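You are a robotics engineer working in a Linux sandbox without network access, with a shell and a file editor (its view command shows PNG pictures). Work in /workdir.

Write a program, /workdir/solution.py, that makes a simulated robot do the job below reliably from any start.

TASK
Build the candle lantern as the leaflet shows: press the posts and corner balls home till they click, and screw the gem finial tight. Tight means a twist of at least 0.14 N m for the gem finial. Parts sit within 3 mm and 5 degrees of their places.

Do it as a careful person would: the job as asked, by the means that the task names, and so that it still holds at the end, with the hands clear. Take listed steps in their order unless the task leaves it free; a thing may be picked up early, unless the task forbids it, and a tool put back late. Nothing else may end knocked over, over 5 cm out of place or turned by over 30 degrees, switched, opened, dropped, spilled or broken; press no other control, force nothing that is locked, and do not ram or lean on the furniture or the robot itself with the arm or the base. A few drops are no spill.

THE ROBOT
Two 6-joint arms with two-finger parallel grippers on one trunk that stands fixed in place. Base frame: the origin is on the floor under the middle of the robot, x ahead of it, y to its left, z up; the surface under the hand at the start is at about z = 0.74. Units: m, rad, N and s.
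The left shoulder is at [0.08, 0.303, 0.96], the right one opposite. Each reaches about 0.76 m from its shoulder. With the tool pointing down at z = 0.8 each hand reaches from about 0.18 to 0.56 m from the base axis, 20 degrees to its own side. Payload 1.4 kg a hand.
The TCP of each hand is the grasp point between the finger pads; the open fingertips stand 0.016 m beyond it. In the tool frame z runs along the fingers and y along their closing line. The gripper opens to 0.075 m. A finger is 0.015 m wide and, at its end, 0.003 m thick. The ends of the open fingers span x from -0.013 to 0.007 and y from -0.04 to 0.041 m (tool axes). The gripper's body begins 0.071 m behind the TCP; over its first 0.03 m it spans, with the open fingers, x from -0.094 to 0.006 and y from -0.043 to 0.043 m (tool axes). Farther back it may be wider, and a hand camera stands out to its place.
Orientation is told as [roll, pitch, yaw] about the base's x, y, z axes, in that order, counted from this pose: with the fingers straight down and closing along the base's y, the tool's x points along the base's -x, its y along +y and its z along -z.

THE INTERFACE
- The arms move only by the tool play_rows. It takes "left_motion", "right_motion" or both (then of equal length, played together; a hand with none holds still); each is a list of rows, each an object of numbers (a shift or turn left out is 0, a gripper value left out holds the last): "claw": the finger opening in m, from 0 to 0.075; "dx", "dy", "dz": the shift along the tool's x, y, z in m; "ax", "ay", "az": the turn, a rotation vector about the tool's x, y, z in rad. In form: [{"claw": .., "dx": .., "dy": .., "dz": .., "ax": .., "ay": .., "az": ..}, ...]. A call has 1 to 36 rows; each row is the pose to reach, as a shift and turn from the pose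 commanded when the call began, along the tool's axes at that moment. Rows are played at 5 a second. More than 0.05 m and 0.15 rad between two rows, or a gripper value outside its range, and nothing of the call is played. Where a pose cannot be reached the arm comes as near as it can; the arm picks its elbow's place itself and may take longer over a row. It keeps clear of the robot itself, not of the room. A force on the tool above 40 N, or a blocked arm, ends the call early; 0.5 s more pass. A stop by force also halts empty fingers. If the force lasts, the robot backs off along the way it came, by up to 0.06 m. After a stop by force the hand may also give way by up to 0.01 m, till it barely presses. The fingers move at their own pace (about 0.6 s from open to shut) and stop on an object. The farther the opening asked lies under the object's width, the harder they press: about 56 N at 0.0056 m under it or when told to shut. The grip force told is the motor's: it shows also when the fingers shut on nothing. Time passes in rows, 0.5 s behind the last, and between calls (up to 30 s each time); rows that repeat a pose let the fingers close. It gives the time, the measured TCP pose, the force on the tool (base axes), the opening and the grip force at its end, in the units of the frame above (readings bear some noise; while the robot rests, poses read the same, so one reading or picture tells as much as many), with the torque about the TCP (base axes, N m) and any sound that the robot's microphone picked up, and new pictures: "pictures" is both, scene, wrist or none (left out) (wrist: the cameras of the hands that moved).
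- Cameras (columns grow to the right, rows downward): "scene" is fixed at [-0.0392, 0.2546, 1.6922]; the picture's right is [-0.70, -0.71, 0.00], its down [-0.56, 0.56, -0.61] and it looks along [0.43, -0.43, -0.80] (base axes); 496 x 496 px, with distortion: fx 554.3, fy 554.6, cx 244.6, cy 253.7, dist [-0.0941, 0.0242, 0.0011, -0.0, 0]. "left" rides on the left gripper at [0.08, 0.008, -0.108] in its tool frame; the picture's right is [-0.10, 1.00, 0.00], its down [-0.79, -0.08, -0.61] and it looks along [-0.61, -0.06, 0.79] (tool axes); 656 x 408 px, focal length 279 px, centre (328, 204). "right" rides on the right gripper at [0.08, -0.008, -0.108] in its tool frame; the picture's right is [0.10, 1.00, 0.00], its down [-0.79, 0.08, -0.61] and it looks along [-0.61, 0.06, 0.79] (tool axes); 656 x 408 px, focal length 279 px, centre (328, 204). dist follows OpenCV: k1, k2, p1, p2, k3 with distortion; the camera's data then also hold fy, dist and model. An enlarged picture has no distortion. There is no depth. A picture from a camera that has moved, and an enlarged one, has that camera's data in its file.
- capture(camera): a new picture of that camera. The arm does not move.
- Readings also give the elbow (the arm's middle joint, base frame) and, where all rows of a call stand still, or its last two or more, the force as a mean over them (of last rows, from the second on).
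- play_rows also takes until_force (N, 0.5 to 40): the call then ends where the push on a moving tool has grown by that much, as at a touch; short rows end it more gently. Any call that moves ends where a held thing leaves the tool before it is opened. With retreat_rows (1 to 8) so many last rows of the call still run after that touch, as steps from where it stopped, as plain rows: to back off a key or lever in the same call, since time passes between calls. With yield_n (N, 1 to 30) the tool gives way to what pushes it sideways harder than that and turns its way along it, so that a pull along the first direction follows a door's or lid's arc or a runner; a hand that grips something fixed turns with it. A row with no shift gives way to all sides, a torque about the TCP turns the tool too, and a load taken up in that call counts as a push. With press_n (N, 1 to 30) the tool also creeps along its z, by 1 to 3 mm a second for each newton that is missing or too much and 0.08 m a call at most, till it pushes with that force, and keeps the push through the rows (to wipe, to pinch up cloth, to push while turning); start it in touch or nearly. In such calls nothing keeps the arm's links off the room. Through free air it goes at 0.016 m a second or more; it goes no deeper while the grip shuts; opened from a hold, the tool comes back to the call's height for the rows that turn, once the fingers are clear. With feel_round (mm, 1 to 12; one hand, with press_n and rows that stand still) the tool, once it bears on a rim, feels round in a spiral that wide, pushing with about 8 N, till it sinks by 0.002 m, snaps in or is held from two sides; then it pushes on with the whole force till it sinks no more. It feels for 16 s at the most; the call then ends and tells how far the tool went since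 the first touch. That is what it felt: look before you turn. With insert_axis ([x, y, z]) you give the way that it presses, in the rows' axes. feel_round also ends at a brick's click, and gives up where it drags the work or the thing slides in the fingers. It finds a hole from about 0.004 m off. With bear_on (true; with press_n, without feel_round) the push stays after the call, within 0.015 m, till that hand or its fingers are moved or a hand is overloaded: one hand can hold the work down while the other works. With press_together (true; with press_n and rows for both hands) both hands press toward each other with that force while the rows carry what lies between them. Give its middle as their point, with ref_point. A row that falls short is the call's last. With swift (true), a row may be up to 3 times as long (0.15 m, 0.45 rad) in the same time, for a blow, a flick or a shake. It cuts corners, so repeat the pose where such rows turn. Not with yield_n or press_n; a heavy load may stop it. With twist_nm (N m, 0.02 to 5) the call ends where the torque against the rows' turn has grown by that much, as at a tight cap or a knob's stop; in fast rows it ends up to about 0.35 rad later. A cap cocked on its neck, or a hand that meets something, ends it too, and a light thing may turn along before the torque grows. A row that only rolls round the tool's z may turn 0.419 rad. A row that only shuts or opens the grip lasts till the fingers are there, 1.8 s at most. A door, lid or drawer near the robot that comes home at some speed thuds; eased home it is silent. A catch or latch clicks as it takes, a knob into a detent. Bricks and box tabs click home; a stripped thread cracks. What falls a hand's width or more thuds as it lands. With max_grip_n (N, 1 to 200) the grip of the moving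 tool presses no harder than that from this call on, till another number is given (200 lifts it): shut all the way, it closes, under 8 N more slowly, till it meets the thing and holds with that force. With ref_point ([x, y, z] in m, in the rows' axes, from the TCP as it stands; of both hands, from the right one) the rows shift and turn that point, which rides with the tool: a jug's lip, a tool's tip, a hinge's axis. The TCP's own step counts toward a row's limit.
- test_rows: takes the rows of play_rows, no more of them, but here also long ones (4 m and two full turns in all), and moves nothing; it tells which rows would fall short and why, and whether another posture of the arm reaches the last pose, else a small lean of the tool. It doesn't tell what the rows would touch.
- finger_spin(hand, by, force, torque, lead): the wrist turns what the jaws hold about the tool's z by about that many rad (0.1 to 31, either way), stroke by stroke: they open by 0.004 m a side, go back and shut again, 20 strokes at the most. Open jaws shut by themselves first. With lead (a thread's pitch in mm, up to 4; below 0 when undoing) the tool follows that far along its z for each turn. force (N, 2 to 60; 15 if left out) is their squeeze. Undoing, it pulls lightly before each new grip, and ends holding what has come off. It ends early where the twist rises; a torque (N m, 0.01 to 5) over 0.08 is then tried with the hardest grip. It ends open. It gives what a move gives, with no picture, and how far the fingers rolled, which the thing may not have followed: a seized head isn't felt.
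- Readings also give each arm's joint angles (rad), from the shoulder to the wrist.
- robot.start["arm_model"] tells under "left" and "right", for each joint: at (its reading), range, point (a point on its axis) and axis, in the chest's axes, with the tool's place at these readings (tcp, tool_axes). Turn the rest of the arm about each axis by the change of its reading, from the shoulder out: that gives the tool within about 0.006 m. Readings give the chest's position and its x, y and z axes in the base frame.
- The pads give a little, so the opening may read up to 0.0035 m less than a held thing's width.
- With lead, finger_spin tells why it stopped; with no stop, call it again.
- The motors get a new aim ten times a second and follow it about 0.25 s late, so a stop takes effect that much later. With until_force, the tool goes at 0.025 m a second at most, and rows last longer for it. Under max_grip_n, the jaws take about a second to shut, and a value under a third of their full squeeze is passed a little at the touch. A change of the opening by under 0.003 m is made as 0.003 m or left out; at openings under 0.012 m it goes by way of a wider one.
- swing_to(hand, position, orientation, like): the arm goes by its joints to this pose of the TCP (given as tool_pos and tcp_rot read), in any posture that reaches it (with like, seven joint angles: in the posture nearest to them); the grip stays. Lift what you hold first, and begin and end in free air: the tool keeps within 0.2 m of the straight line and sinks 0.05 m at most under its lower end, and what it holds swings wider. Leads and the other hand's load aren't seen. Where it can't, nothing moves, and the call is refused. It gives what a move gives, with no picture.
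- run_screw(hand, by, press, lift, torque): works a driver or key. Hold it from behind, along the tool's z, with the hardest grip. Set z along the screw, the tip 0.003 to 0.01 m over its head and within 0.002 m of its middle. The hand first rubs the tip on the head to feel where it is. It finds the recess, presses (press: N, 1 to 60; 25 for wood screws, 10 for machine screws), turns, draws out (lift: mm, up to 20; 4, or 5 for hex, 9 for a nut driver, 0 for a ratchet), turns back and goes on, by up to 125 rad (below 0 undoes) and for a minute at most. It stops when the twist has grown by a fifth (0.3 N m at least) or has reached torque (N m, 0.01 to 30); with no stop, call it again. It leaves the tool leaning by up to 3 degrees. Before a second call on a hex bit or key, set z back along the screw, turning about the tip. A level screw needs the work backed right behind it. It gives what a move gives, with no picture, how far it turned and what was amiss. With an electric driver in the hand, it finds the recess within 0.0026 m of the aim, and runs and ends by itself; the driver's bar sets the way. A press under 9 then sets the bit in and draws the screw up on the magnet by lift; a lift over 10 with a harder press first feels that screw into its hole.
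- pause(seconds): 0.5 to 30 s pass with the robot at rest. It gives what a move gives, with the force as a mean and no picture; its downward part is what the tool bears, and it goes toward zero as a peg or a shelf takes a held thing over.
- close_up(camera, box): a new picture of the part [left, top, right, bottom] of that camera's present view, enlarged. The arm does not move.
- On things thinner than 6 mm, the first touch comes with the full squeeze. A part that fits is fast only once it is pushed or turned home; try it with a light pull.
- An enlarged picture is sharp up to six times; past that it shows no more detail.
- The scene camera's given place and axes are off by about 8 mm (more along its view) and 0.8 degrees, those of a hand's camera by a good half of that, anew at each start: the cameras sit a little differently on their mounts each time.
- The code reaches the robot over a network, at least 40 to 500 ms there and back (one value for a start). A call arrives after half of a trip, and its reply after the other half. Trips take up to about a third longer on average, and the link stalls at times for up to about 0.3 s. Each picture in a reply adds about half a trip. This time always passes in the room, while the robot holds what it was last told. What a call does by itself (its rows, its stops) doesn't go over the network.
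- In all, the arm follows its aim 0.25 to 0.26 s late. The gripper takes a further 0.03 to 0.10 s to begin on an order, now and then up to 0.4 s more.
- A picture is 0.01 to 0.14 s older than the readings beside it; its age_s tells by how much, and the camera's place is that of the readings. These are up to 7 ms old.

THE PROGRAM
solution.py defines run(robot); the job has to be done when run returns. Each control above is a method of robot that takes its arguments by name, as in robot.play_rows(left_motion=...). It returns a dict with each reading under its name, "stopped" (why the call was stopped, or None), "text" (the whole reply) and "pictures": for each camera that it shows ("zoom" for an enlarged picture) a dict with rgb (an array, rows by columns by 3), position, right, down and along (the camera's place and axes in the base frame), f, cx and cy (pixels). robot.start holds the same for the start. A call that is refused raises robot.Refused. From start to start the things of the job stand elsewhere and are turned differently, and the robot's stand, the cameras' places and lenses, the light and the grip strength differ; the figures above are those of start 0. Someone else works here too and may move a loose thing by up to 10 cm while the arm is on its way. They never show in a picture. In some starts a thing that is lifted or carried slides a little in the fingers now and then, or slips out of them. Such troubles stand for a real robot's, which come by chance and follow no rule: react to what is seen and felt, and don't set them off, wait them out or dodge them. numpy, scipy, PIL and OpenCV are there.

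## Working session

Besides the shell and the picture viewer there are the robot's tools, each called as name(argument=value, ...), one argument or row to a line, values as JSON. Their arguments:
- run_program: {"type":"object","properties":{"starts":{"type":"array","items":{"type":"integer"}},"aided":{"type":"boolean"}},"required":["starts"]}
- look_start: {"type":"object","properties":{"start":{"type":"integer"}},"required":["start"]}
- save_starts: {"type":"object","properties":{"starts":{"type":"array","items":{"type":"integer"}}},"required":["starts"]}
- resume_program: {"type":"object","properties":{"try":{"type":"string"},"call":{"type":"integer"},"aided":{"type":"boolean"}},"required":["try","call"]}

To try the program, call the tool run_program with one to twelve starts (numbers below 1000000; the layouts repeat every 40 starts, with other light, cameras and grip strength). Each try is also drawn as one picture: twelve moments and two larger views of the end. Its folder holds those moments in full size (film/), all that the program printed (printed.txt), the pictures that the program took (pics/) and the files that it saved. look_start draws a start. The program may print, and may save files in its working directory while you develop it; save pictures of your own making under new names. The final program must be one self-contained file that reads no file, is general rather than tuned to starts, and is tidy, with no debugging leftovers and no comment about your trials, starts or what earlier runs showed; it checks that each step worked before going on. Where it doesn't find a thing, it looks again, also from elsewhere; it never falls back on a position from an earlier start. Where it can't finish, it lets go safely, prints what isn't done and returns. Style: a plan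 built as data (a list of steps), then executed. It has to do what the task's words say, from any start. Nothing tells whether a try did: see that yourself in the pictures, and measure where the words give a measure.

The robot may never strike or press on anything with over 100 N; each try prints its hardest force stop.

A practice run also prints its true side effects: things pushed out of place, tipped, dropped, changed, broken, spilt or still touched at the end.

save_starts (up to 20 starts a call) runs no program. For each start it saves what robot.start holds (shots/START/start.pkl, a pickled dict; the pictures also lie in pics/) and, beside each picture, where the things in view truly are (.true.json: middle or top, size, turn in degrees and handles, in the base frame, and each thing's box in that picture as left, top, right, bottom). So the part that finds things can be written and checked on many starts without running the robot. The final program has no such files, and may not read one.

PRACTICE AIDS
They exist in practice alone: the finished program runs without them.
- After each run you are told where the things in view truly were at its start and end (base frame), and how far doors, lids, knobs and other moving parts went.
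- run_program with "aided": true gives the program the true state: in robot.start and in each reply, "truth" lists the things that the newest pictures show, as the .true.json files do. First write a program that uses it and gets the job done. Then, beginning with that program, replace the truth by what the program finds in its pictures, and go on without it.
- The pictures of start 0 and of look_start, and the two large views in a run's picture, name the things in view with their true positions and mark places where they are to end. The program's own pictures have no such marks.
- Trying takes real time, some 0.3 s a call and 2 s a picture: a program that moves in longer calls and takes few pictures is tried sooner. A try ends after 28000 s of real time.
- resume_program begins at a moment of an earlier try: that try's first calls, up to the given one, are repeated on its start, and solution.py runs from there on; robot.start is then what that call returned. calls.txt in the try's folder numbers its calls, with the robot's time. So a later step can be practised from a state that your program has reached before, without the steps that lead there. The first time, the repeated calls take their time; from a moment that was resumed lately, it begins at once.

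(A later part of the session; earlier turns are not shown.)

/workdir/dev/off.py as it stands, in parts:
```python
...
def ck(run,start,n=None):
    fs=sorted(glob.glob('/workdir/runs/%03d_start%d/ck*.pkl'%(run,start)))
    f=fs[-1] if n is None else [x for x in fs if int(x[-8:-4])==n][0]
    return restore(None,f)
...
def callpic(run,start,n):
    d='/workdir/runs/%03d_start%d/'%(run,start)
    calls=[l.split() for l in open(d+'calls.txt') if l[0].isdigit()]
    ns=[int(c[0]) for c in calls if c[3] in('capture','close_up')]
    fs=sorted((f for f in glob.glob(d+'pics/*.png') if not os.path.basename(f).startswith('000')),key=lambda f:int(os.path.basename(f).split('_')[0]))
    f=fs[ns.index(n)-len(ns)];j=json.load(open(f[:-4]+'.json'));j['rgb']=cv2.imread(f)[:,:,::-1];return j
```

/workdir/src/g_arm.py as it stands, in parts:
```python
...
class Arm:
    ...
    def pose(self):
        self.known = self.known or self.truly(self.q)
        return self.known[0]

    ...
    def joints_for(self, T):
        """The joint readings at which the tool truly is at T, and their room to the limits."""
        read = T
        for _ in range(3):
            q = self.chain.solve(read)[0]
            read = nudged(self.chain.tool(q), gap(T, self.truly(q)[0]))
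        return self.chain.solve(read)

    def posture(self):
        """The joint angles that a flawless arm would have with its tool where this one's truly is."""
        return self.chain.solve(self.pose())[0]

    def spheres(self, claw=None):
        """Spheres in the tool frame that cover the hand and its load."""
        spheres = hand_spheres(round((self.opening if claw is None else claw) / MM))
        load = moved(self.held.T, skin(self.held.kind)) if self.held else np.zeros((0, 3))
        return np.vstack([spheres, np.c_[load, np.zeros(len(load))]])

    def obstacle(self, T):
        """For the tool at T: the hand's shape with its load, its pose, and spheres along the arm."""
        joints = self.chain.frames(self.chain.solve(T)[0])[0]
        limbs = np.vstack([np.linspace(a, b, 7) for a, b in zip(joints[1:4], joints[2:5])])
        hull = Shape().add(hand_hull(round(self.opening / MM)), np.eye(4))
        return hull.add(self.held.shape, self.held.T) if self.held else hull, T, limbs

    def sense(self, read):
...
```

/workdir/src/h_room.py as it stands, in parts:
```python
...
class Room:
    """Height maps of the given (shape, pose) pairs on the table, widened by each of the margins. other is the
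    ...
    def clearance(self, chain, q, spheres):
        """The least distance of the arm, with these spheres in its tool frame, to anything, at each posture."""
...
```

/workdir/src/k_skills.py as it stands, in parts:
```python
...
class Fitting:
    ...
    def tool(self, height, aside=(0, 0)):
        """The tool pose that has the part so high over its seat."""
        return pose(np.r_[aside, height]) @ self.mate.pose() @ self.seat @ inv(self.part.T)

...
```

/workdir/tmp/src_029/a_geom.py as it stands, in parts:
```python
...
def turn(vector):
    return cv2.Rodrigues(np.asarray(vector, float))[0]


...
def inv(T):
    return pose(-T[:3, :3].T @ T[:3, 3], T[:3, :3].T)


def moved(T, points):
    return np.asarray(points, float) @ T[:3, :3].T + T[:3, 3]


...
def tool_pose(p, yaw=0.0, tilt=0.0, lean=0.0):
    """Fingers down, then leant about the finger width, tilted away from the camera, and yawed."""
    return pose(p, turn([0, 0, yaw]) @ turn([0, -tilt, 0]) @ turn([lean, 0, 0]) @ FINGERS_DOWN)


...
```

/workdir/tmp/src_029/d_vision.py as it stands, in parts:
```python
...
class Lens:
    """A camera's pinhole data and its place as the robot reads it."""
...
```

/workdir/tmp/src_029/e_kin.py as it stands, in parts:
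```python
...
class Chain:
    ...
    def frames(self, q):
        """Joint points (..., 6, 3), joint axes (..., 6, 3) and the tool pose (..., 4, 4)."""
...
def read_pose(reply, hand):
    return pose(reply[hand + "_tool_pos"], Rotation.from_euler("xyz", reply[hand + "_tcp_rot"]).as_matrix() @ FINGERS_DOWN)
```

```bash
cd /workdir && cat dev/off.py && cat dev/hook.py && cat dev/m2.py && cat src/e_kin.py && ls runs/030_start5 | head -30 && W=200 dev/lg.sh 30 5 345 366
```

```text
# offline loader with checkpoints
import os,pickle,glob,json,time
os.chdir('/workdir/tmp')
for f in sorted(glob.glob('/workdir/src/*.py'))+['/workdir/dev/hook.py']:exec(compile(open(f).read(),f,'exec'))
def ck(run,start,n=None):
    fs=sorted(glob.glob('/workdir/runs/%03d_start%d/ck*.pkl'%(run,start)))
    f=fs[-1] if n is None else [x for x in fs if int(x[-8:-4])==n][0]
    return restore(None,f)
def runpic(run,name):
    f=glob.glob('/workdir/runs/%03d_*%s/pics/%s*.json'%(run[0],'start%d'%run[1],name))
    f=[x for x in f if 'true' not in x][0];d=json.load(open(f));d['rgb']=cv2.imread(f[:-5]+'.png')[:,:,::-1];return d
def callpic(run,start,n):
    d='/workdir/runs/%03d_start%d/'%(run,start)
    calls=[l.split() for l in open(d+'calls.txt') if l[0].isdigit()]
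    ns=[int(c[0]) for c in calls if c[3] in('capture','close_up')]
    fs=sorted((f for f in glob.glob(d+'pics/*.png') if not os.path.basename(f).startswith('000')),key=lambda f:int(os.path.basename(f).split('_')[0]))
    f=fs[ns.index(n)-len(ns)];j=json.load(open(f[:-4]+'.json'));j['rgb']=cv2.imread(f)[:,:,::-1];return j

# ======================= development hook =======================
import pickle,time,io,sys,os,traceback
np.set_printoptions(suppress=True,linewidth=200,precision=2)
U=np.array([MM]*3+[DEG]*3)
LOG=open('log.txt','w');STATE=dict(n=0,pic=0,t=0);T00=time.process_time()
def log(*a):print('[%d %.0f %.0fs]'%(STATE['n'],STATE['t'],time.process_time()-T00),*a,file=LOG,flush=True)
def brief(r):
    o=[]
    for h in('left','right'):
        if STATE.get('hand')in(h,'both') and h+'_force' in r:o.append('F%s T%s w%.1f'%(np.round(r[h+'_force'],0),np.round(r[h+'_torque'],2),r[h+'_opening']*1e3))
    ex={k:v for k,v in r.items() if not k.startswith(('left','right','chest')) and k not in('text','t','pictures','truth') and v}
    return ' '.join(o)+' '+(str(ex) if ex else '')
class Cap(BaseException):pass
class Spy:
    def __init__(s,r):s.r=r;s.start=r.start;s.Refused=r.Refused
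    def __getattr__(s,n):
        f=getattr(s.r,n)
        def g(**k):
            if STATE['n']>STATE.get('cap',2600):raise Cap()
            STATE['n']+=1;r=f(**k);STATE['t']=r.get('t',STATE['t']);STATE['hand']=k.get('hand') or ('left' if 'left_motion' in k else 'right')
            if r.get('truth'):STATE['truth']=r['truth']
            if n=='test_rows':
                if 'every row is in reach' not in r['text']:log('test_rows',r['text'][:260].replace('\n',' '))
            elif n not in('capture','close_up'):
                rows=k.get('left_motion')or k.get('right_motion')or[]
                log(n,STATE['hand'][0],len(rows),np.array([rows[-1].get(x,0) for x in ROW_KEYS])/U if rows else'',{a:b for a,b in k.items() if'motion'not in a and b!=200}or'',brief(r))
                if 'out of reach' in r['text']:log('   SHORT',[l for l in r['text'].split('\n') if 'out of reach' in l][0][:220])
                if r.get('stopped'):log('   TEXT',' | '.join(l for l in r['text'].split('\n') if not l.startswith(('left','right','chest','t:')))[:500])
            return r
        return g
def overlay(S,camera,pic,body,fit,tag):
    if not SAVE:return
    im=(255*(pic.rgb[:,:,::-1]/255.)**.85).astype(np.uint8)
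    if fit.T is not None:
        o=Outline(pic,camera,body.shape,fit.T,STATE['screens'],1200)
        for u in o.pixels:cv2.circle(im,tuple(np.int32(u*16)),9,(0,0,255),-1,cv2.LINE_AA,4)
    cv2.putText(im,tag,(4,400),0,.55,(0,255,0),2)
    os.makedirs('o',exist_ok=True);cv2.imwrite('o/%04d_%s.jpg'%(STATE['n'],getattr(body,'name','').replace(' ','')),im,[cv2.IMWRITE_JPEG_QUALITY,85])
SAVE=True
def wrap(cls,name):
    f=getattr(cls,name)
    def d(g):setattr(cls,name,lambda *a,**k:g(f,*a,**k));return g
    return d
@wrap(Station,'screens')
def _(f,*a,**k):STATE['screens']=f(*a,**k);return STATE['screens']
@wrap(Station,'measure')
def _(f,S,camera,pictures,body,*a,**k):
    C=camera.pose();before=inv(C)@body.pose();r=f(S,camera,pictures,body,*a,**k);fit=S.fit
    d=gap(C@inv(camera.pose())@body.pose(),C@before)/U
    log('  measure',camera.name[0],body.name,r,'sup %.2f seen %.2f surp %.0f'%(fit.support,fit.seen,getattr(fit,'surprise',-1)),'moved',np.round(d,1),'z%.1f'%(pictures.f/279))
    if r is not None:overlay(S,C,pictures,body,fit,'%d %s %.2f'%(STATE['n'],body.name,fit.support))
    return r
@wrap(Station,'examine')
def _(f,S,camera,wide,body,guess):
    fit,T,pic=f(S,camera,wide,body,guess)
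    log('  examine',body.name,'sup %.2f seen %.2f col %.2f'%(fit.support,fit.seen,fit.colour),np.round(moved(fit.T,body.kind.middle),3),'tilt %.0f/%.0f'%(tilt_of(fit.T)/DEG,tilt_of(T)/DEG))
    overlay(S,camera.pose(),S.picture,body,fit,'%d ?%s %.2f c%.2f'%(STATE['n'],body.name,fit.support,fit.colour))
    return fit,T,pic
KINDS={n:v for n,v in globals().items() if isinstance(v,Kind)}
def report(S):
    for b in S.located():
        T=b.pose();log('   ',b.name,getattr(b.parent,'name','room'),np.round(moved(T,b.kind.middle)*1e3,1),'yaw %.0f tilt %.0f'%(yaw_of(T)/DEG,tilt_of(T)/DEG))
def checkpoint(S,tag):
    class P(pickle.Pickler):
        def persistent_id(s,o):
            if isinstance(o,Spy):return'robot'
            if isinstance(o,Kind):return[n for n,v in KINDS.items() if v is o][0]
            if isinstance(o,type) and globals().get(o.__name__)is o and o.__module__==Station.__module__:return o.__name__
    keep={k:S.__dict__.pop(k) for k in('fit','picture') if k in S.__dict__}
    with open('ck%04d.pkl'%STATE['n'],'wb') as f:P(f).dump((S,STATE['n']))
    S.__dict__.update(keep);log('CHECKPOINT',tag)
def restore(robot,path):
    class Un(pickle.Unpickler):
        def persistent_load(s,i):return robot if i=='robot' else globals()[i]
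    S,STATE['n']=Un(open(path,'rb')).load();return S
RESUME=None;UPTO=99
def FIX(S):pass
def run(robot):
    spy=Spy(robot);S=None;troubles=[]
    global log
    log0=log
    def log(*a):
        log0(*a)
        if a[0]=='TROUBLE':troubles.append('%d %s'%(STATE['n'],str(a[3])[:48].replace('the ','')))
    try:
        if RESUME:
            S=restore(spy,RESUME if isinstance(RESUME,str) else RESUME(robot));FIX(S)
        else:
            S=Builder(spy);S.done=0
        STATE['S']=S
        while S.done<min(UPTO,len(PLAN)):
            step=PLAN[S.done];checkpoint(S,step.name)
            carry_out(S,step);S.done+=1
        checkpoint(S,'end')
    except Trouble as e:print('STOP',step.name,e)
    except Cap:print('CAP',step.name)
    except Exception:log(traceback.format_exc());print(traceback.format_exc()[-500:])
    STATE['cap']=STATE['n']+200
    try:report(S);withdraw(S)
    except (Exception,Cap):log(traceback.format_exc());print(traceback.format_exc()[-300:])
    print('calls',STATE['n'],'done',S.done,'; '.join(troubles)[:400])


# ---------------------------------------------------------------------------
# Kinematics
# ---------------------------------------------------------------------------

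class Chain:
    """One arm's geometry. Joints: swing, shoulder, elbow, wrist pitch, wrist side, roll."""

    def __init__(self, model, chest):
        used = [k for k, axis in enumerate(model["axis"]) if any(axis)]
        at, limits = np.array(model["at"])[used], np.array(model["range"])[used]
        base, shoulder, elbow, wrist, side, _ = np.array(model["point"])[used] + chest
        axes, reach = np.array(model["tool_axes"]), np.array(model["tcp"]) + chest - wrist
        pitch_axis, side_axis = np.array(model["axis"])[used][[3, 4]]
        link = unit(np.cross(pitch_axis, side_axis))
        link *= np.sign(link @ (side - wrist))
        self.base = np.r_[base[:2], shoulder[2]]
        self.offset = np.linalg.norm((shoulder - base)[:2])
        self.upper, self.fore = np.linalg.norm(elbow - shoulder), np.linalg.norm(wrist - elbow)
        self.link = link @ (side - wrist)
        self.hand = axes @ (reach - self.link * link) * [1, 0, 1]
        self.crook = at[2] - math.acos(unit(elbow - shoulder) @ unit(wrist - elbow))
        half = np.diff(limits, axis=1)[:, 0] / 2
        swings = np.sort(np.sign(self.base[1]) * np.array([-1.42, 2.5]))    # inwards, the trunk is in the way
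        self.low = np.r_[swings[0], limits[1, 0], self.crook, -half[3:]]
        self.high = np.r_[swings[1], limits[1:3, 1], half[3:]]

    def frames(self, q):
        """Joint points (..., 6, 3), joint axes (..., 6, 3) and the tool pose (..., 4, 4)."""
        q = np.asarray(q, float)[..., None]
        swing, shoulder, elbow, pitch, side, roll = np.moveaxis(q, -2, 0)
        out = np.concatenate([np.cos(swing), np.sin(swing), 0 * swing], -1)
        across = np.cross(UP, out)

        def way(angle):
            return np.sin(angle) * out + np.cos(angle) * UP

        total = shoulder + elbow + pitch
        points = [self.base + 0 * out, self.base + self.offset * out]
        for length, angle in ((self.upper, shoulder), (self.fore, shoulder + elbow - self.crook), (self.link, total)):
            points.append(points[-1] + length * way(angle))
        back = way(total + math.pi / 2)
        z = np.cos(side) * way(total) - np.sin(side) * across
        x = np.cos(roll) * back + np.sin(roll) * np.cross(z, back)
        T = np.zeros(q.shape[:-2] + (4, 4))
        T[..., :3, :] = np.stack([x, np.cross(z, x), z, points[-1] + self.hand[0] * x + self.hand[2] * z], -1)
        T[..., 3, 3] = 1
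        return np.stack(points + points[-1:], -2), np.stack([UP + 0 * out, across, across, across, back, z], -2), T

    def tool(self, q):
        return self.frames(q)[2]

    def jacobian(self, q):
        points, axes, T = self.frames(q)
        return np.vstack([np.cross(axes, T[:3, 3] - points).T, axes.T])

    def solve(self, T):
        """Joint angles for tool poses, and the room (rad) to the nearest limit; below 0 is out of reach."""
        x, z = T[..., :3, 0], T[..., :3, 2]
        hub = T[..., :3, 3] - self.hand[0] * x - self.hand[2] * z - self.base
        swing = np.arctan2(hub[..., 1], hub[..., 0])
        out = np.stack([np.cos(swing), np.sin(swing), 0 * swing], -1)
        side = -np.arcsin(np.clip((z * np.cross(UP, out)).sum(-1), -1, 1))
        total = np.arctan2((z * out).sum(-1), z[..., 2]) % (2 * math.pi)
        back = np.cos(total)[..., None] * out - np.sin(total)[..., None] * UP
        roll = np.arctan2((x * np.cross(z, back)).sum(-1), (x * back).sum(-1))
        far = np.hypot(hub[..., 0], hub[..., 1]) - self.offset - self.link * np.sin(total)
        high = hub[..., 2] - self.link * np.cos(total)
        cosine = (far ** 2 + high ** 2 - self.upper ** 2 - self.fore ** 2) / (2 * self.upper * self.fore)
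        bend = np.arccos(np.clip(cosine, -1, 1))
        shoulder = np.arctan2(far, high) - np.arctan2(self.fore * np.sin(bend), self.upper + self.fore * np.cos(bend))
        q = np.stack([swing, shoulder, bend + self.crook, total - shoulder - bend - self.crook, side, roll], -1)
        room = np.minimum(q - self.low, self.high - q)
        room[..., 2] = np.minimum(0.8 * (1 - cosine), self.high[2] - q[..., 2])
        return q, room.min(-1)


def read_pose(reply, hand):
    return pose(reply[hand + "_tool_pos"], Rotation.from_euler("xyz", reply[hand + "_tcp_rot"]).as_matrix() @ FINGERS_DOWN)
calls.txt
ck0004.pkl
ck0060.pkl
ck0093.pkl
ck0130.pkl
ck0186.pkl
ck0227.pkl
ck0265.pkl
film
film.png
log.txt
o
pics
printed.txt
solution.py
345 m r plinth True sup 0.80 seen 0.50 surp 1 moved [ 0.1 0.1 -0.1 0. -0. 0. ] z2.6
346 m r post 4 True sup 0.83 seen 0.46 surp 1 moved [-0.1 -0.1 0.4 -0.1 -0. -0. ] z3.3
346 ALIGN [-2.55 1.18 3.83 0.55 0.44 -0.06] doubt 0.33
347 pl l 5 [-1.51 1.06 -1.77 -0.2 -0.68 -0.01] F[ 2. -2. 1.] T[ 0.07 -0.02 -0.01] w17.1 
348 pl l 4 [-0.54 0.88 0.24 0.02 0.24 -0.03] F[ 0. -2. 3.] T[0.1 0.01 0.07] w17.1 
349 pl l 3 [ 4.29 -0.83 4.91 0.17 0.53 0.07] F[ 2. -4. 0.] T[ 0.01 -0.02 0.05] w17.1 
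350 m l post 4 True sup 0.67 seen 0.63 surp 1 moved [ 0.1 -0. -0.4 0.1 0. 0. ] z2.0
351 m l plinth True sup 0.72 seen 0.17 surp 1 moved [-0.1 0.4 0.3 0. 0. 0. ] z1.4
352 m r plinth True sup 0.80 seen 0.50 surp 0 moved [ 0. -0. -0.1 0. 0. 0. ] z2.6
353 m r post 4 True sup 0.84 seen 0.45 surp 3 moved [-0.4 0.2 1. -0.1 0. -0. ] z3.2
353 ALIGN [-1.82 -0.87 6.88 0.11 0.27 -0.3 ] doubt 0.33
354 pl l 4 [ 0.77 -0.09 0.93 -0.19 -0.12 -0.16] F[ 0. -3. 0.] T[ 0.04 0.05 -0.06] w17.1 
355 pl l 4 [-0.03 1.26 -0.02 -0.14 -0.29 -0.05] F[ 1. -2. 0.] T[0.06 0.03 0.01] w17.1 
356 pl l 5 [-2.41 0.17 -2.98 -0.05 -0.23 0.17] F[ 0. -3. 0.] T[ 0.03 -0.01 -0.03] w17.1 
357 m l post 4 True sup 0.68 seen 0.63 surp 1 moved [ 0.1 -0.1 -0.4 0. -0. 0. ] z2.0
358 m l plinth True sup 0.72 seen 0.17 surp 2 moved [ 0.5 0.8 0.6 0. -0. 0.1] z1.4
359 m r plinth True sup 0.81 seen 0.50 surp 1 moved [ 0.1 0. -0.1 0. -0. 0. ] z2.6
360 m r post 4 True sup 0.83 seen 0.46 surp 2 moved [-0.3 0.1 0.8 -0. 0. -0. ] z3.2
360 ALIGN [-2.05 -0.29 5.72 0.04 0.28 -0.06] doubt 0.32
361 pl l 4 [ 0.14 1.28 -0.28 -0.14 -0.09 -0.02] F[-1. 1. 2.] T[0.06 0.05 0.04] w17.1 
362 pl l 4 [ 0.7 0.44 -0.34 0.09 0.13 -0.02] F[ 1. -2. 1.] T[-0.01 0.05 0. ] w17.1 
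363 m l post 4 True sup 0.68 seen 0.63 surp 1 moved [ 0.1 -0.1 -0.5 0.1 -0. 0. ] z2.0
364 m l plinth True sup 0.71 seen 0.18 surp 1 moved [ 0.2 0.2 0.6 0. -0. 0.1] z1.4
365 m r plinth True sup 0.81 seen 0.50 surp 1 moved [-0.2 0.2 0. 0. 0. 0. ] z2.6
366 m r post 4 True sup 0.84 seen 0.46 surp 2 moved [-0.3 -0.1 0.7 -0.1 0. 0. ] z3.2
366 ALIGN [-1.32 -0.47 7.05 -0.09 0.11 -0.03] doubt 0.32
```

```bash
cd /workdir && cat src/j_grasps.py
```

```text
# ---------------------------------------------------------------------------
# Choosing grasps
# ---------------------------------------------------------------------------

GAPE = 13 * MM          # the fingers open this much wider than a part to take it
SLACK = 7 * MM          # and this much to let it go
HOVER = 18 * MM         # a part is brought this high over the mouth of its seat
HAND_OVER = 6.0         # what passing a part to the other hand costs
REGRASP = 4.0           # what standing it on the table to take it anew costs
FIRST_TURN = 40 * DEG
TIPS = 6 * MM           # the opening at which the fingertips press on a part
FINGERTIP = np.array([-0.5, 0, 15.7]) * MM


def standoff(kind, grasp):
    """How far back from a grasp the fingers are well clear of the part."""
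    return float(np.clip(FINGER[0, 0] * MM - moved(inv(grasp), kind.corners)[:, 2].min() + 18 * MM, 35 * MM, 70 * MM))


def steepness(tools):
    return (np.arccos(np.clip(-tools[..., 2, 2], -1, 1)) / 0.65) ** 2


def spheres_at(opening):
    return hand_spheres(round(min(opening, WIDEST) / MM))


def jaws(kind, gape):
    """Spheres for the hand, both while it holds a part and when it is opened by the gape."""
    shut = spheres_at(kind.width - MM)
    return np.vstack([spheres_at(kind.width + gape), shut[shut[:, 2] > 0]])


@functools.lru_cache(maxsize=None)
def awkwardness(kind, slant=0):
    """The cost of each grasp by itself: only the fingers' pads may touch the part."""
    opening = round((kind.width + SLACK) / MM) + 3 * bool(slant)
    spheres = hand_spheres(opening)
    free = [min((kind.shape.distance(moved(grasp, spheres[:, :3])) - spheres[:, 3]).min(),
                hand_hull(opening).distance(moved(inv(grasp), skin(kind))).min())
            for grasp in kind.slanted(kind.grasps, slant)]
    return np.where(np.array(free) > 0.3 * MM, kind.awkward + bool(slant) + (slant / 8) ** 2, NEVER)


def crowding(kind, grasp, others):
    """The cost of a second hand at each of the other grasps while one holds the part; either may open and back off."""
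    hull, facing = hand_hull(round(kind.width / MM - 1)), inv(grasp) @ others
    free = np.where(facing[:, 2, 2] < 0.4, 1.0, 0.0)
    for gape, back in ((-MM, 0), (GAPE, 0), (GAPE / 2, 0), (GAPE, 10 * MM)):
        spheres = (spheres_at(kind.width + gape) - (0, 0, back, 0)).astype(np.float32)
        for ways in (facing, np.linalg.inv(facing)):
            clear = free > MM
            points = spheres[:, :3] @ ways[clear, :3, :3].transpose(0, 2, 1) + ways[clear, None, :3, 3]
            apart = hull.distance(points.reshape(-1, 3)).reshape(-1, len(spheres)) - spheres[:, 3]
            free[clear] = np.minimum(free[clear], apart.min(1))
    return np.where(free > MM, 14 * MM / (np.abs(free) + 0.5 * MM), NEVER)


@functools.lru_cache(maxsize=None)
def pair_costs(kind):
    """For each two grasps, the cost of passing the part from the first to the second."""
    usable = np.flatnonzero(awkwardness(kind) < NEVER)
    turns = kind.turns[::max(1, len(kind.turns) // 4)]
    costs = np.full((len(kind.grasps),) * 2, NEVER)
    for first in usable:
        seconds = usable[usable >= first]
        costs[first, seconds] = costs[seconds, first] = crowding(
            kind, kind.grasps[first], (turns[:, None] @ kind.grasps[seconds]).reshape(-1, 4, 4)).reshape(len(turns), -1).min(0)
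    return costs + awkwardness(kind) + HAND_OVER


def pick_costs(room, arm, kind, place, gape=GAPE, slant=0):
    """By turn and grasp, in a room without the part."""
    tools = place @ kind.turns[:, None] @ kind.slanted(kind.grasps, slant)
    blind = room.blind((backed(0.03)(tools) @ arm.camera.T)[..., :3, 3], tools[..., :3, 3])
    costs = room.costs(arm.chain, tools, jaws(kind, gape), [backed(0.05), lifted(0.035)])
    return costs + steepness(tools) + awkwardness(kind, slant) + 4 * blind


def place_costs(room, arm, kind, seats, grasps):
    """By seat and grasp; the finial must also be turned a little at once, to take the thread."""
    tools = raised(seats, kind.drop)[:, None] @ grasps
    lifts = [lifted(kind.entry + HOVER), backed(0.035)]
    if kind is FINIAL:
        lifts.append(lambda T: swivelled(-FIRST_TURN, seats[0, :3, 3]) @ T)
    blind = room.blind((lifts[0](tools) @ arm.camera.T)[..., :3, 3], raised(seats, kind.entry)[:, None, :3, 3])
    return room.costs(arm.chain, tools, jaws(kind, SLACK), lifts) + steepness(tools) + 2 * blind


def stands(room, arms, front, kind, attitude):
    """A few poses on level, free ground, within easy reach, for a part that is turned like attitude."""
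    T = pose(R=attitude[:3, :3]) @ pose(-kind.middle)
    points = moved(T, kind.corners)
    radius = np.linalg.norm(points[:, :2], axis=1).max()
    disc = np.array([turn(UP * 2.4 * k) @ X * radius * math.sqrt(k / 80) for k in range(81)])
    spots = TABLE_SPOTS[TABLE_SPOTS[:, 0] > max(front + radius + 0.03, 0.24)] * (1, 1, 0)
    ground = room.heights(spots[:, None] + disc)
    spots[:, 2] = ground[:, 0, 0] - points[:, 2].min()
    level = (ground[..., 4].max(1) - ground[..., 0].min(1) < MM) & (ground[:, 0, 0] < TABLE + MAT + MM)
    costs = sum(((np.linalg.norm((spots - arm.chain.base)[:, :2], axis=1) - 0.32) / 0.12) ** 2 for arm in arms)
    costs, found = costs + 30 * (ground[..., -1].max(1) - ground[:, 0, 0]) + NEVER * ~level, []
    while len(found) < 4 and costs.min() < NEVER:
        found.append(pose(spots[costs.argmin()]) @ T)
        costs += NEVER * (np.linalg.norm(spots - spots[costs.argmin()], axis=1) < 0.07)
    return found


def pokes(room, arm, top):
    """Choices for pressing down on a point with the tips of the empty fingers."""
    ways = itertools.product(np.arange(24) * 15 * DEG, np.arange(-3, 4) * 10 * DEG)
    tools = np.array([tool_pose(top, yaw, tilt) @ pose(-FINGERTIP) for yaw, tilt in ways])
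    costs = room.costs(arm.chain, raised(tools, 5 * MM), spheres_at(TIPS), [lifted(0.03)]) + 3 * steepness(tools)
    return [Choice(cost, arm, [raised(T, 0.03), T], None) for cost, T in zip(costs, tools)]


def strokes(room, arm, part):
    """Choices of a grasp from which a part can be turned clockwise, and of how far."""
    kind, notch = part.kind, 15 * DEG
    grasps = np.array([yawed(-k * notch) for k in range(24)])[:, None] @ kind.grasps
    tools = part.pose() @ grasps
    costs = room.costs(arm.chain, tools, jaws(kind, GAPE), [backed(0.04)]) + steepness(tools) + awkwardness(kind)
    found = []
    for first, grasp in itertools.product(range(0, 24, 24 // kind.spins), range(len(kind.grasps))):
        way = np.roll(costs[:, grasp], -first)[:17]
        for count in range(2, np.argmax(np.r_[way, NEVER] >= NEVER)):
            poses = np.roll(tools[:, grasp], -first, axis=0)[:count + 1]
            found.append(Choice(way[:count + 1].mean() - 0.4 * count, arm, poses, (grasps[first, grasp], count * notch)))
    return found


def meetings(room, giver, taker, options, costs, rng):
    """Choices of a place in the air where the taker can come to one of the options."""
    part, count = giver.held, 8000
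    places = np.tile(np.eye(4), (count, 1, 1))
    places[:, :3, :3] = Rotation.random(count, rng).as_matrix()
    places[:, :3, 3] = rng.uniform((0.24, -0.14, 0.93), (0.44, 0.14, 1.1), (count, 3))
    tools = places @ pose(-part.kind.pad)
    keep = (giver.chain.solve(tools)[1] > 0.15) & (tools[:, 2, 2] < 0.3)
    places, best = tools[keep] @ part.T, np.argsort(costs)[:40]
    best = best[costs[best] < NEVER]
    reached = np.minimum(*(taker.chain.solve(way(places[:, None] @ options[best]))[1] for way in (backed(0), backed(0.045))))
    rough = np.where(reached > 0.12, costs[best] + 0.012 / np.maximum(reached, 0.1) ** 2 + 4 * places[:, 2:3, 3], NEVER)
    where, which = np.unravel_index(np.argsort(rough, axis=None)[:min(400, (rough < NEVER).sum())], rough.shape)
    total = (costs[best[which]] + room.costs(giver.chain, places[where] @ inv(part.T), giver.spheres(), least=15 * MM)
             + room.costs(taker.chain, places[where] @ options[best[which]], spheres_at(part.kind.width + GAPE),
                          [backed(0.045)], 15 * MM))
    return [Choice(cost, giver, [places[at] @ inv(part.T)], options[best[k]]) for cost, at, k in zip(total, where, which)]


def lookouts(rooms, arm, points, facing, screen, rng):
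    """Tool poses from which the arm's camera sees the points, if it can along facing and past the screen (shape,
    pose), the best first."""
    count, camera, middle = 6000, arm.camera, points.mean(0)
    spots = camera.lens.rays(rng.uniform((90, 70), (570, 320), (count, 2))) * rng.uniform(0.19, 0.36, (count, 1))
    tools = np.tile(np.eye(4), (count, 1, 1))
    tools[:, :3, :3] = Rotation.from_euler("xyz", rng.uniform((-0.9, -1.7, -3.2), (0.9, 1.7, 3.2), (count, 3))).as_matrix() @ FINGERS_DOWN
    tools[:, :3, 3] = middle - np.einsum("nij,nj->ni", tools[:, :3, :3], moved(camera.T, spots))
    tools = tools[(arm.chain.solve(tools)[1] > 0.15) & (np.minimum(tools, tools @ camera.T)[:, 0, 3] > 0.14)]
    eyes = (tools @ camera.T)[:, :3, 3]
    costs = (12 * (1 - camera.covers(tools, points).mean(1)) + 6 * (1 - np.abs(unit(eyes - middle) @ facing))
             + 8 * np.linalg.norm(eyes - middle, axis=1) + 6 * rooms[0].blind(eyes, middle))
    best = np.argsort(costs)[:150]
    costs = costs[best] + sum(room.costs(arm.chain, tools[best], spheres_at(14 * MM), least=19 * MM) for room in rooms) / 2
    shape, place = screen
    costs += [6 * shape.hides(moved(inv(place), eye), moved(inv(place), points)).mean() for eye in eyes[best]]
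    log("LOOKOUTS", len(tools), np.sort(costs)[:4])
    return [tools[best[k]] for k in np.argsort(costs)[:6] if costs[k] < 14]
```

```bash
cd /workdir && sed -n 378,386p runs/030_start5/calls.txt | cut -c1-300; ls runs/030_start5/film; W=260 dev/lg.sh 30 5 266 345 ' m |ALIGN' | head -60; grep -n "def hand_hull" -A14 src/c_parts.py
```

```text
378 489.0 s close_up
379 489.5 s close_up
380 490.1 s close_up
381 490.7 s close_up
382 498.5 s play_rows
383 507.9 s play_rows
384 514.2 s play_rows
385 521.5 s play_rows
386 527.5 s play_rows
00_0s.png
01_30s.png
02_62s.png
03_85s.png
04_115s.png
05_145s.png
06_194s.png
07_242s.png
08_312s.png
09_387s.png
10_508s.png
11_606s.png
266 FETCH post 4 left cost 1.4 tilt 24 [-5.08 0. 84.49] slant 0
267 pl l 9 [-190.71 55.38 35.67 5.38 -12.82 12.5 ] F[ 6. -4. 2.] T[-0.02 0.11 -0.05] w31.2 
271 pl l 2 [-0.18 4.98 14.83 -0.51 0.05 -0.1 ] F[ 0. -1. 1.] T[0.05 0.02 0.05] w31.2 
274 pl l 6 [ 4.43 0.98 44.35 -0.26 0.54 0.5 ] F[-2. 1. 0.] T[0.04 0.04 0.02] w31.2 
275 pl l 1 [ 0.08 -1.58 -0.09 0.48 -0.35 0.02] F[-3. 3. 1.] T[0.02 0.01 0.02] w31.2 
276 pl l 2 [0. 0. 0. 0. 0. 0.] F[-0. -0. 1.] T[0.04 0.02 0.01] w17.1 
277 pl l 6 [-15.11 -0.67 -32.18 0.02 -0.03 -0.01] F[-0. 0. -2.] T[-0.02 -0.01 0.04] w17.1 
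279 PLACE costs [ 0.79 1.62 1000000.42]
281 pl l 19 [ 147.69 -195.01 -64.35 32.82 -0.39 69.57] F[-2. 2. -1.] T[-0.02 0. 0.04] w17.1 
284 pl l 5 [10.91 -5.9 17.59 0.7 1.13 -0.52] F[ 0. -1. 2.] T[ 0.06 0.01 -0.03] w17.1 
287 pl l 4 [ 0.93 0.1 0.97 0.04 0.08 -0. ] F[ 1. -3. 2.] T[0.07 0.05 0.03] w17.1 
290 pl l 5 [ 0.06 -0.23 -0.44 0.01 -0.12 -0.1 ] F[-3. 6. 1.] T[ 0.09 -0.01 0.02] w17.1 
291 pl l 4 [ 1. 0.27 -0.48 -0.13 0.05 -0.15] F[-0. -1. 1.] T[ 0.05 0.04 -0.01] w17.1 
292 pl l 4 [-0.9 1.38 0.37 -0.14 -0.53 -0.13] F[ 1. -3. 1.] T[ 0.04 0.04 -0.01] w17.1 
293 pl l 5 [-3.39 1.37 -3.67 -0.15 -0.35 0.23] F[ 1. -2. 1.] T[ 0. 0.03 -0.04] w17.1 
296 pl l 4 [ 1.28 3.64 1.2 -0.15 0.42 0.11] F[ 1. -2. 2.] T[0.05 0.05 0.01] w17.1 
297 pl l 4 [ 1.38 -0.09 -0.67 0.1 0.52 0.03] F[ 0. -1. 2.] T[0.02 0.01 0.04] w17.1 
298 pl l 4 [-0.39 -0.23 0.17 -0.02 -0.4 -0.18] F[ 1. -3. 1.] T[ 0.03 -0.01 0.03] w17.1 
299 pl l 4 [ 0.33 -0.44 -0.16 0.05 -0.12 -0.28] F[-2. 3. 0.] T[ 0.05 0.05 -0.04] w17.1 
300 pl l 4 [ 5.75 -0.18 14.33 0.13 -0.26 0.09] F[ 2. -3. 5.] T[ 0.19 0.06 -0.03] w17.1 
301 pl l 13 [-2.17 -0.25 -7.12 0.13 0.04 -0.11] F[ 1. -2. -2.] T[-0.01 -0.04 0.02] w17.1 
301 DOWN [ 0.48 -0.2 10.58 -0.66 0.29 0.18]
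304 pl l 3 [ -6.37 -0.12 -12.34 -0.05 0.08 0.03] F[-0. 1. -2.] T[-0.04 -0.05 0.01] w17.1 
307 pl l 5 [-2.77 -0.18 -0.41 -0.36 -0.27 0.21] F[ 1. -1. 1.] T[ 0.06 0.01 -0.02] w17.1 
308 pl l 3 [ 4.48 -0.94 5.57 0.16 0.52 0.1 ] F[ 1. -1. 0.] T[0.06 0.02 0. ] w17.1 
309 pl l 4 [2.17 0.38 3.33 0.04 0.23 0.01] F[ 0. -0. 1.] T[ 0.05 0.04 -0.02] w17.1 
312 pl l 4 [ 6.95 -0.93 13.66 0.16 0.17 0.02] F[ 3. -5. 6.] T[ 0.25 0.09 -0.04] w17.1 
313 pl l 13 [-1.34 -0.43 -6.22 -0.13 0.4 -0.07] F[-0. 0. 3.] T[0.09 0.05 0.02] w17.1 
313 DOWN [ 0.44 0.67 9.07 0.2 -0.2 0.05]
316 pl l 3 [ -7.58 0.14 -12.84 0.14 -0.51 0.1 ] F[-1. 2. -1.] T[-0.01 0.01 0.01] w17.1 
316 LOOKOUTS 773 [7.5 7.67 8.04 8.51]
318 pl r 31 [ 181.11 425.71 61.96 -35.27 -15.52 -169.98] F[ 2. -0. 2.] T[-0.07 0.04 -0.02] w14.1 
324 pl l 4 [-2.7 0.27 1.38 -0.12 -0.83 0.07] F[-2. 2. 0.] T[ 0.04 0.01 -0.02] w17.1 
325 pl l 4 [ 0.3 -0.63 -0.13 0.16 0.48 -0.06] F[ 1. -1. 0.] T[ 0.05 0.03 -0.04] w17.1 
330 pl l 3 [ 5.18 -0.42 6.26 0.14 0.49 -0.14] F[0. 0. 2.] T[ 0.06 -0.03 -0.01] w17.1 
331 pl l 4 [-0.9 -0.17 0.44 0.06 0.15 -0.01] F[-0. -1. 1.] T[ 0.03 -0.02 -0.04] w17.1 
336 pl l 3 [ 6.17 0.05 13.27 0.02 -0.14 0.03] F[ 2. -3. 6.] T[ 0.25 0.07 -0.01] w17.1 
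337 pl l 13 [-2.8 -0.47 -7.98 0.01 0.48 -0.06] F[ 4. -7. 2.] T[0.2 0.01 0.06] w17.1 
337 DOWN [ 1.1 0.42 11.7 0.14 0.07 0.14]
342 pl l 3 [ -6.42 0.13 -11.16 0.03 -0.45 0.05] F[-1. 2. -2.] T[-0.05 -0.03 0.03] w17.1 
122:def hand_hull(opening):
123-    """The gripper with its camera, at an opening in whole mm."""
124-    s = Shape().add(hand_shape(10 * opening), np.eye(4))
125-    return s.solid(box_corners((64, 104), (-22, 22), (-134, -92))).solid(box_corners((-10, 70), (-10, 10), (-140, -110)))
126-
127-
128-# Colours as ranges of warmth, (red - blue) / (red + blue), and of brightness relative to the table.
129-TEAL, GOLD, SLATE = (-1, -0.25, 0.15, 9), (0.36, 1, 0.2, 9), (-0.3, 0.04, 0.2, 0.95)
130-PALE, GREY, TOP = (-0.12, 0.16, 0.66, 9), (-0.15, 0.15, 0.3, 9), (0.03, 1, 0.65, 9)
131-
132-
133-class Kind:
134-    """spins: how many turns about z look the same (0: round). rests: the tilt, height and roll of each way that it
135-    can lie. It is gripped along its y, where it is width thick, at one of the pinches (x, y, z, cost), with the
136-    fingertips reaching depth beyond. entry: how far above its seat it comes clear. drop: how far above its place it
```

View /workdir/runs/030_start5/film.png

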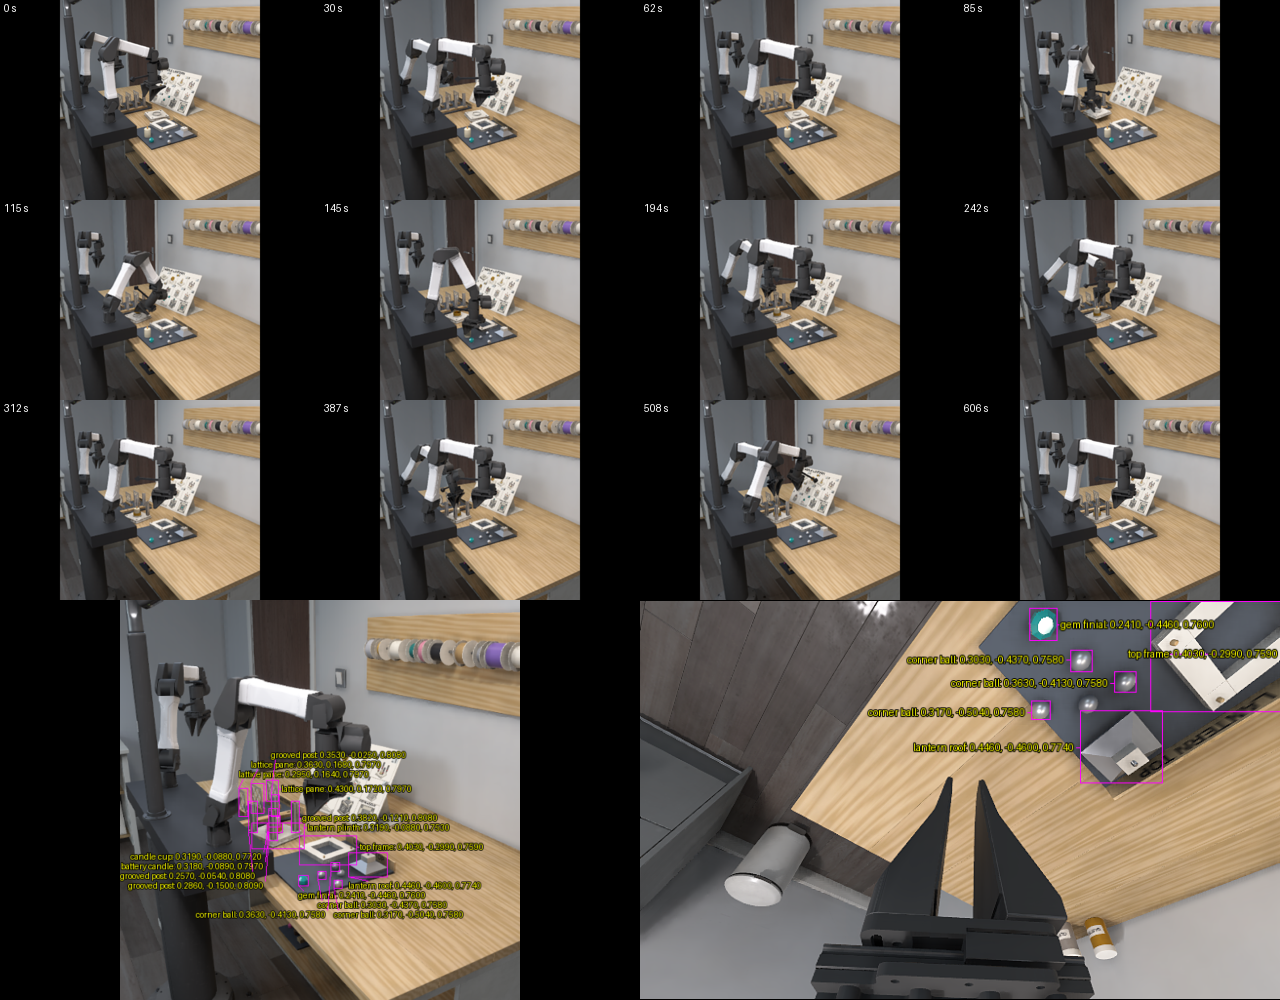

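```bash
cd /workdir && cat > tmp/h1.py <<'E'
exec(open('/workdir/dev/off.py').read())
S=ck(30,5)
R,L=S.arms
def readof(arm,n):
    p=callpic(30,5,n);return Lens(p).read_pose@inv(arm.camera.mount)
L.sense(readof(L,379));R.sense(readof(R,381))
print(L.read[:3,3],R.read[:3,3],L.q,R.q)
side=1;P=tool_pose((0.23,0.54,1.0),0.9)
Pr=L.chain.tool(L.joints_for(P)[0])
step=np.array([581.38,159.9,-397.17,-34.67,13.93,-120.21])*U
T=Pr@inv(pose(step[:3],turn(step[3:])))
print(T[:3,3]-L.read[:3,3])
def show():
    jl=L.chain.frames(L.q)[0];jr=R.chain.frames(R.q)[0]
    print('L',np.round(jl*1e3),'R',np.round(jr*1e3),sep='\n')
    def segs(a):
        j=a.chain.frames(a.q)[0];T=a.read
        return dict(upper=np.linspace(j[1],j[2],30),fore=np.linspace(j[2],j[3],30),link=np.linspace(j[3],j[4],10),hand=np.linspace(j[4],moved(T,np.array([-0.044,0,-0.07])),20),fingers=moved(T,np.linspace((-.04,0,-.07),(0,0,.016),10)),cam=moved(T,np.array([[0.084,0,-0.112]])))
    a,b=segs(L),segs(R)
    print(sorted([(round(float(np.linalg.norm(a[i][:,None]-b[j],axis=-1).min()*1e3)),i,j) for i in a for j in b])[:6])
    room=Room([],R.obstacle(R.pose()))
    print('model',room.clearance(L.chain,L.posture()[None],L.spheres()))
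L.opening=0.025;R.opening=.014
show();L.sense(T);show()
E
python tmp/h1.py
```

```text
[ 0.28 -0.14  0.9 ] [ 0.46 -0.14  0.94] [-1.08  0.62  1.35  0.72  0.13  0.18] [ 0.29  0.55  1.27  1.29 -0.47 -1.78]
[-0.01 -0.04  0.06]
L
[[  60.  300.  960.]
 [  69.  283.  960.]
 [ 142.  147. 1174.]
 [ 260.  -72. 1134.]
 [ 275. -101. 1067.]
 [ 275. -101. 1067.]]
R
[[  60. -300.  960.]
 [  79. -294.  960.]
 [ 211. -255. 1185.]
 [ 453. -182. 1182.]
 [ 455. -182. 1108.]
 [ 455. -182. 1108.]]
[(164, 'hand', 'hand'), (165, 'hand', 'fingers'), (167, 'fingers', 'fingers'), (167, 'fingers', 'hand'), (167, 'link', 'fore'), (168, 'fore', 'fore')]
model [0.01]
L
[[  60.  300.  960.]
 [  68.  282.  960.]
 [ 139.  131. 1164.]
 [ 246.  -97. 1187.]
 [ 261. -130. 1123.]
 [ 261. -130. 1123.]]
R
[[  60. -300.  960.]
 [  79. -294.  960.]
 [ 211. -255. 1185.]
 [ 453. -182. 1182.]
 [ 455. -182. 1108.]
 [ 455. -182. 1108.]]
[(121, 'hand', 'fore'), (121, 'link', 'fore'), (141, 'fore', 'fore'), (147, 'hand', 'upper'), (147, 'link', 'upper'), (157, 'fingers', 'upper')]
model [0.02]
```

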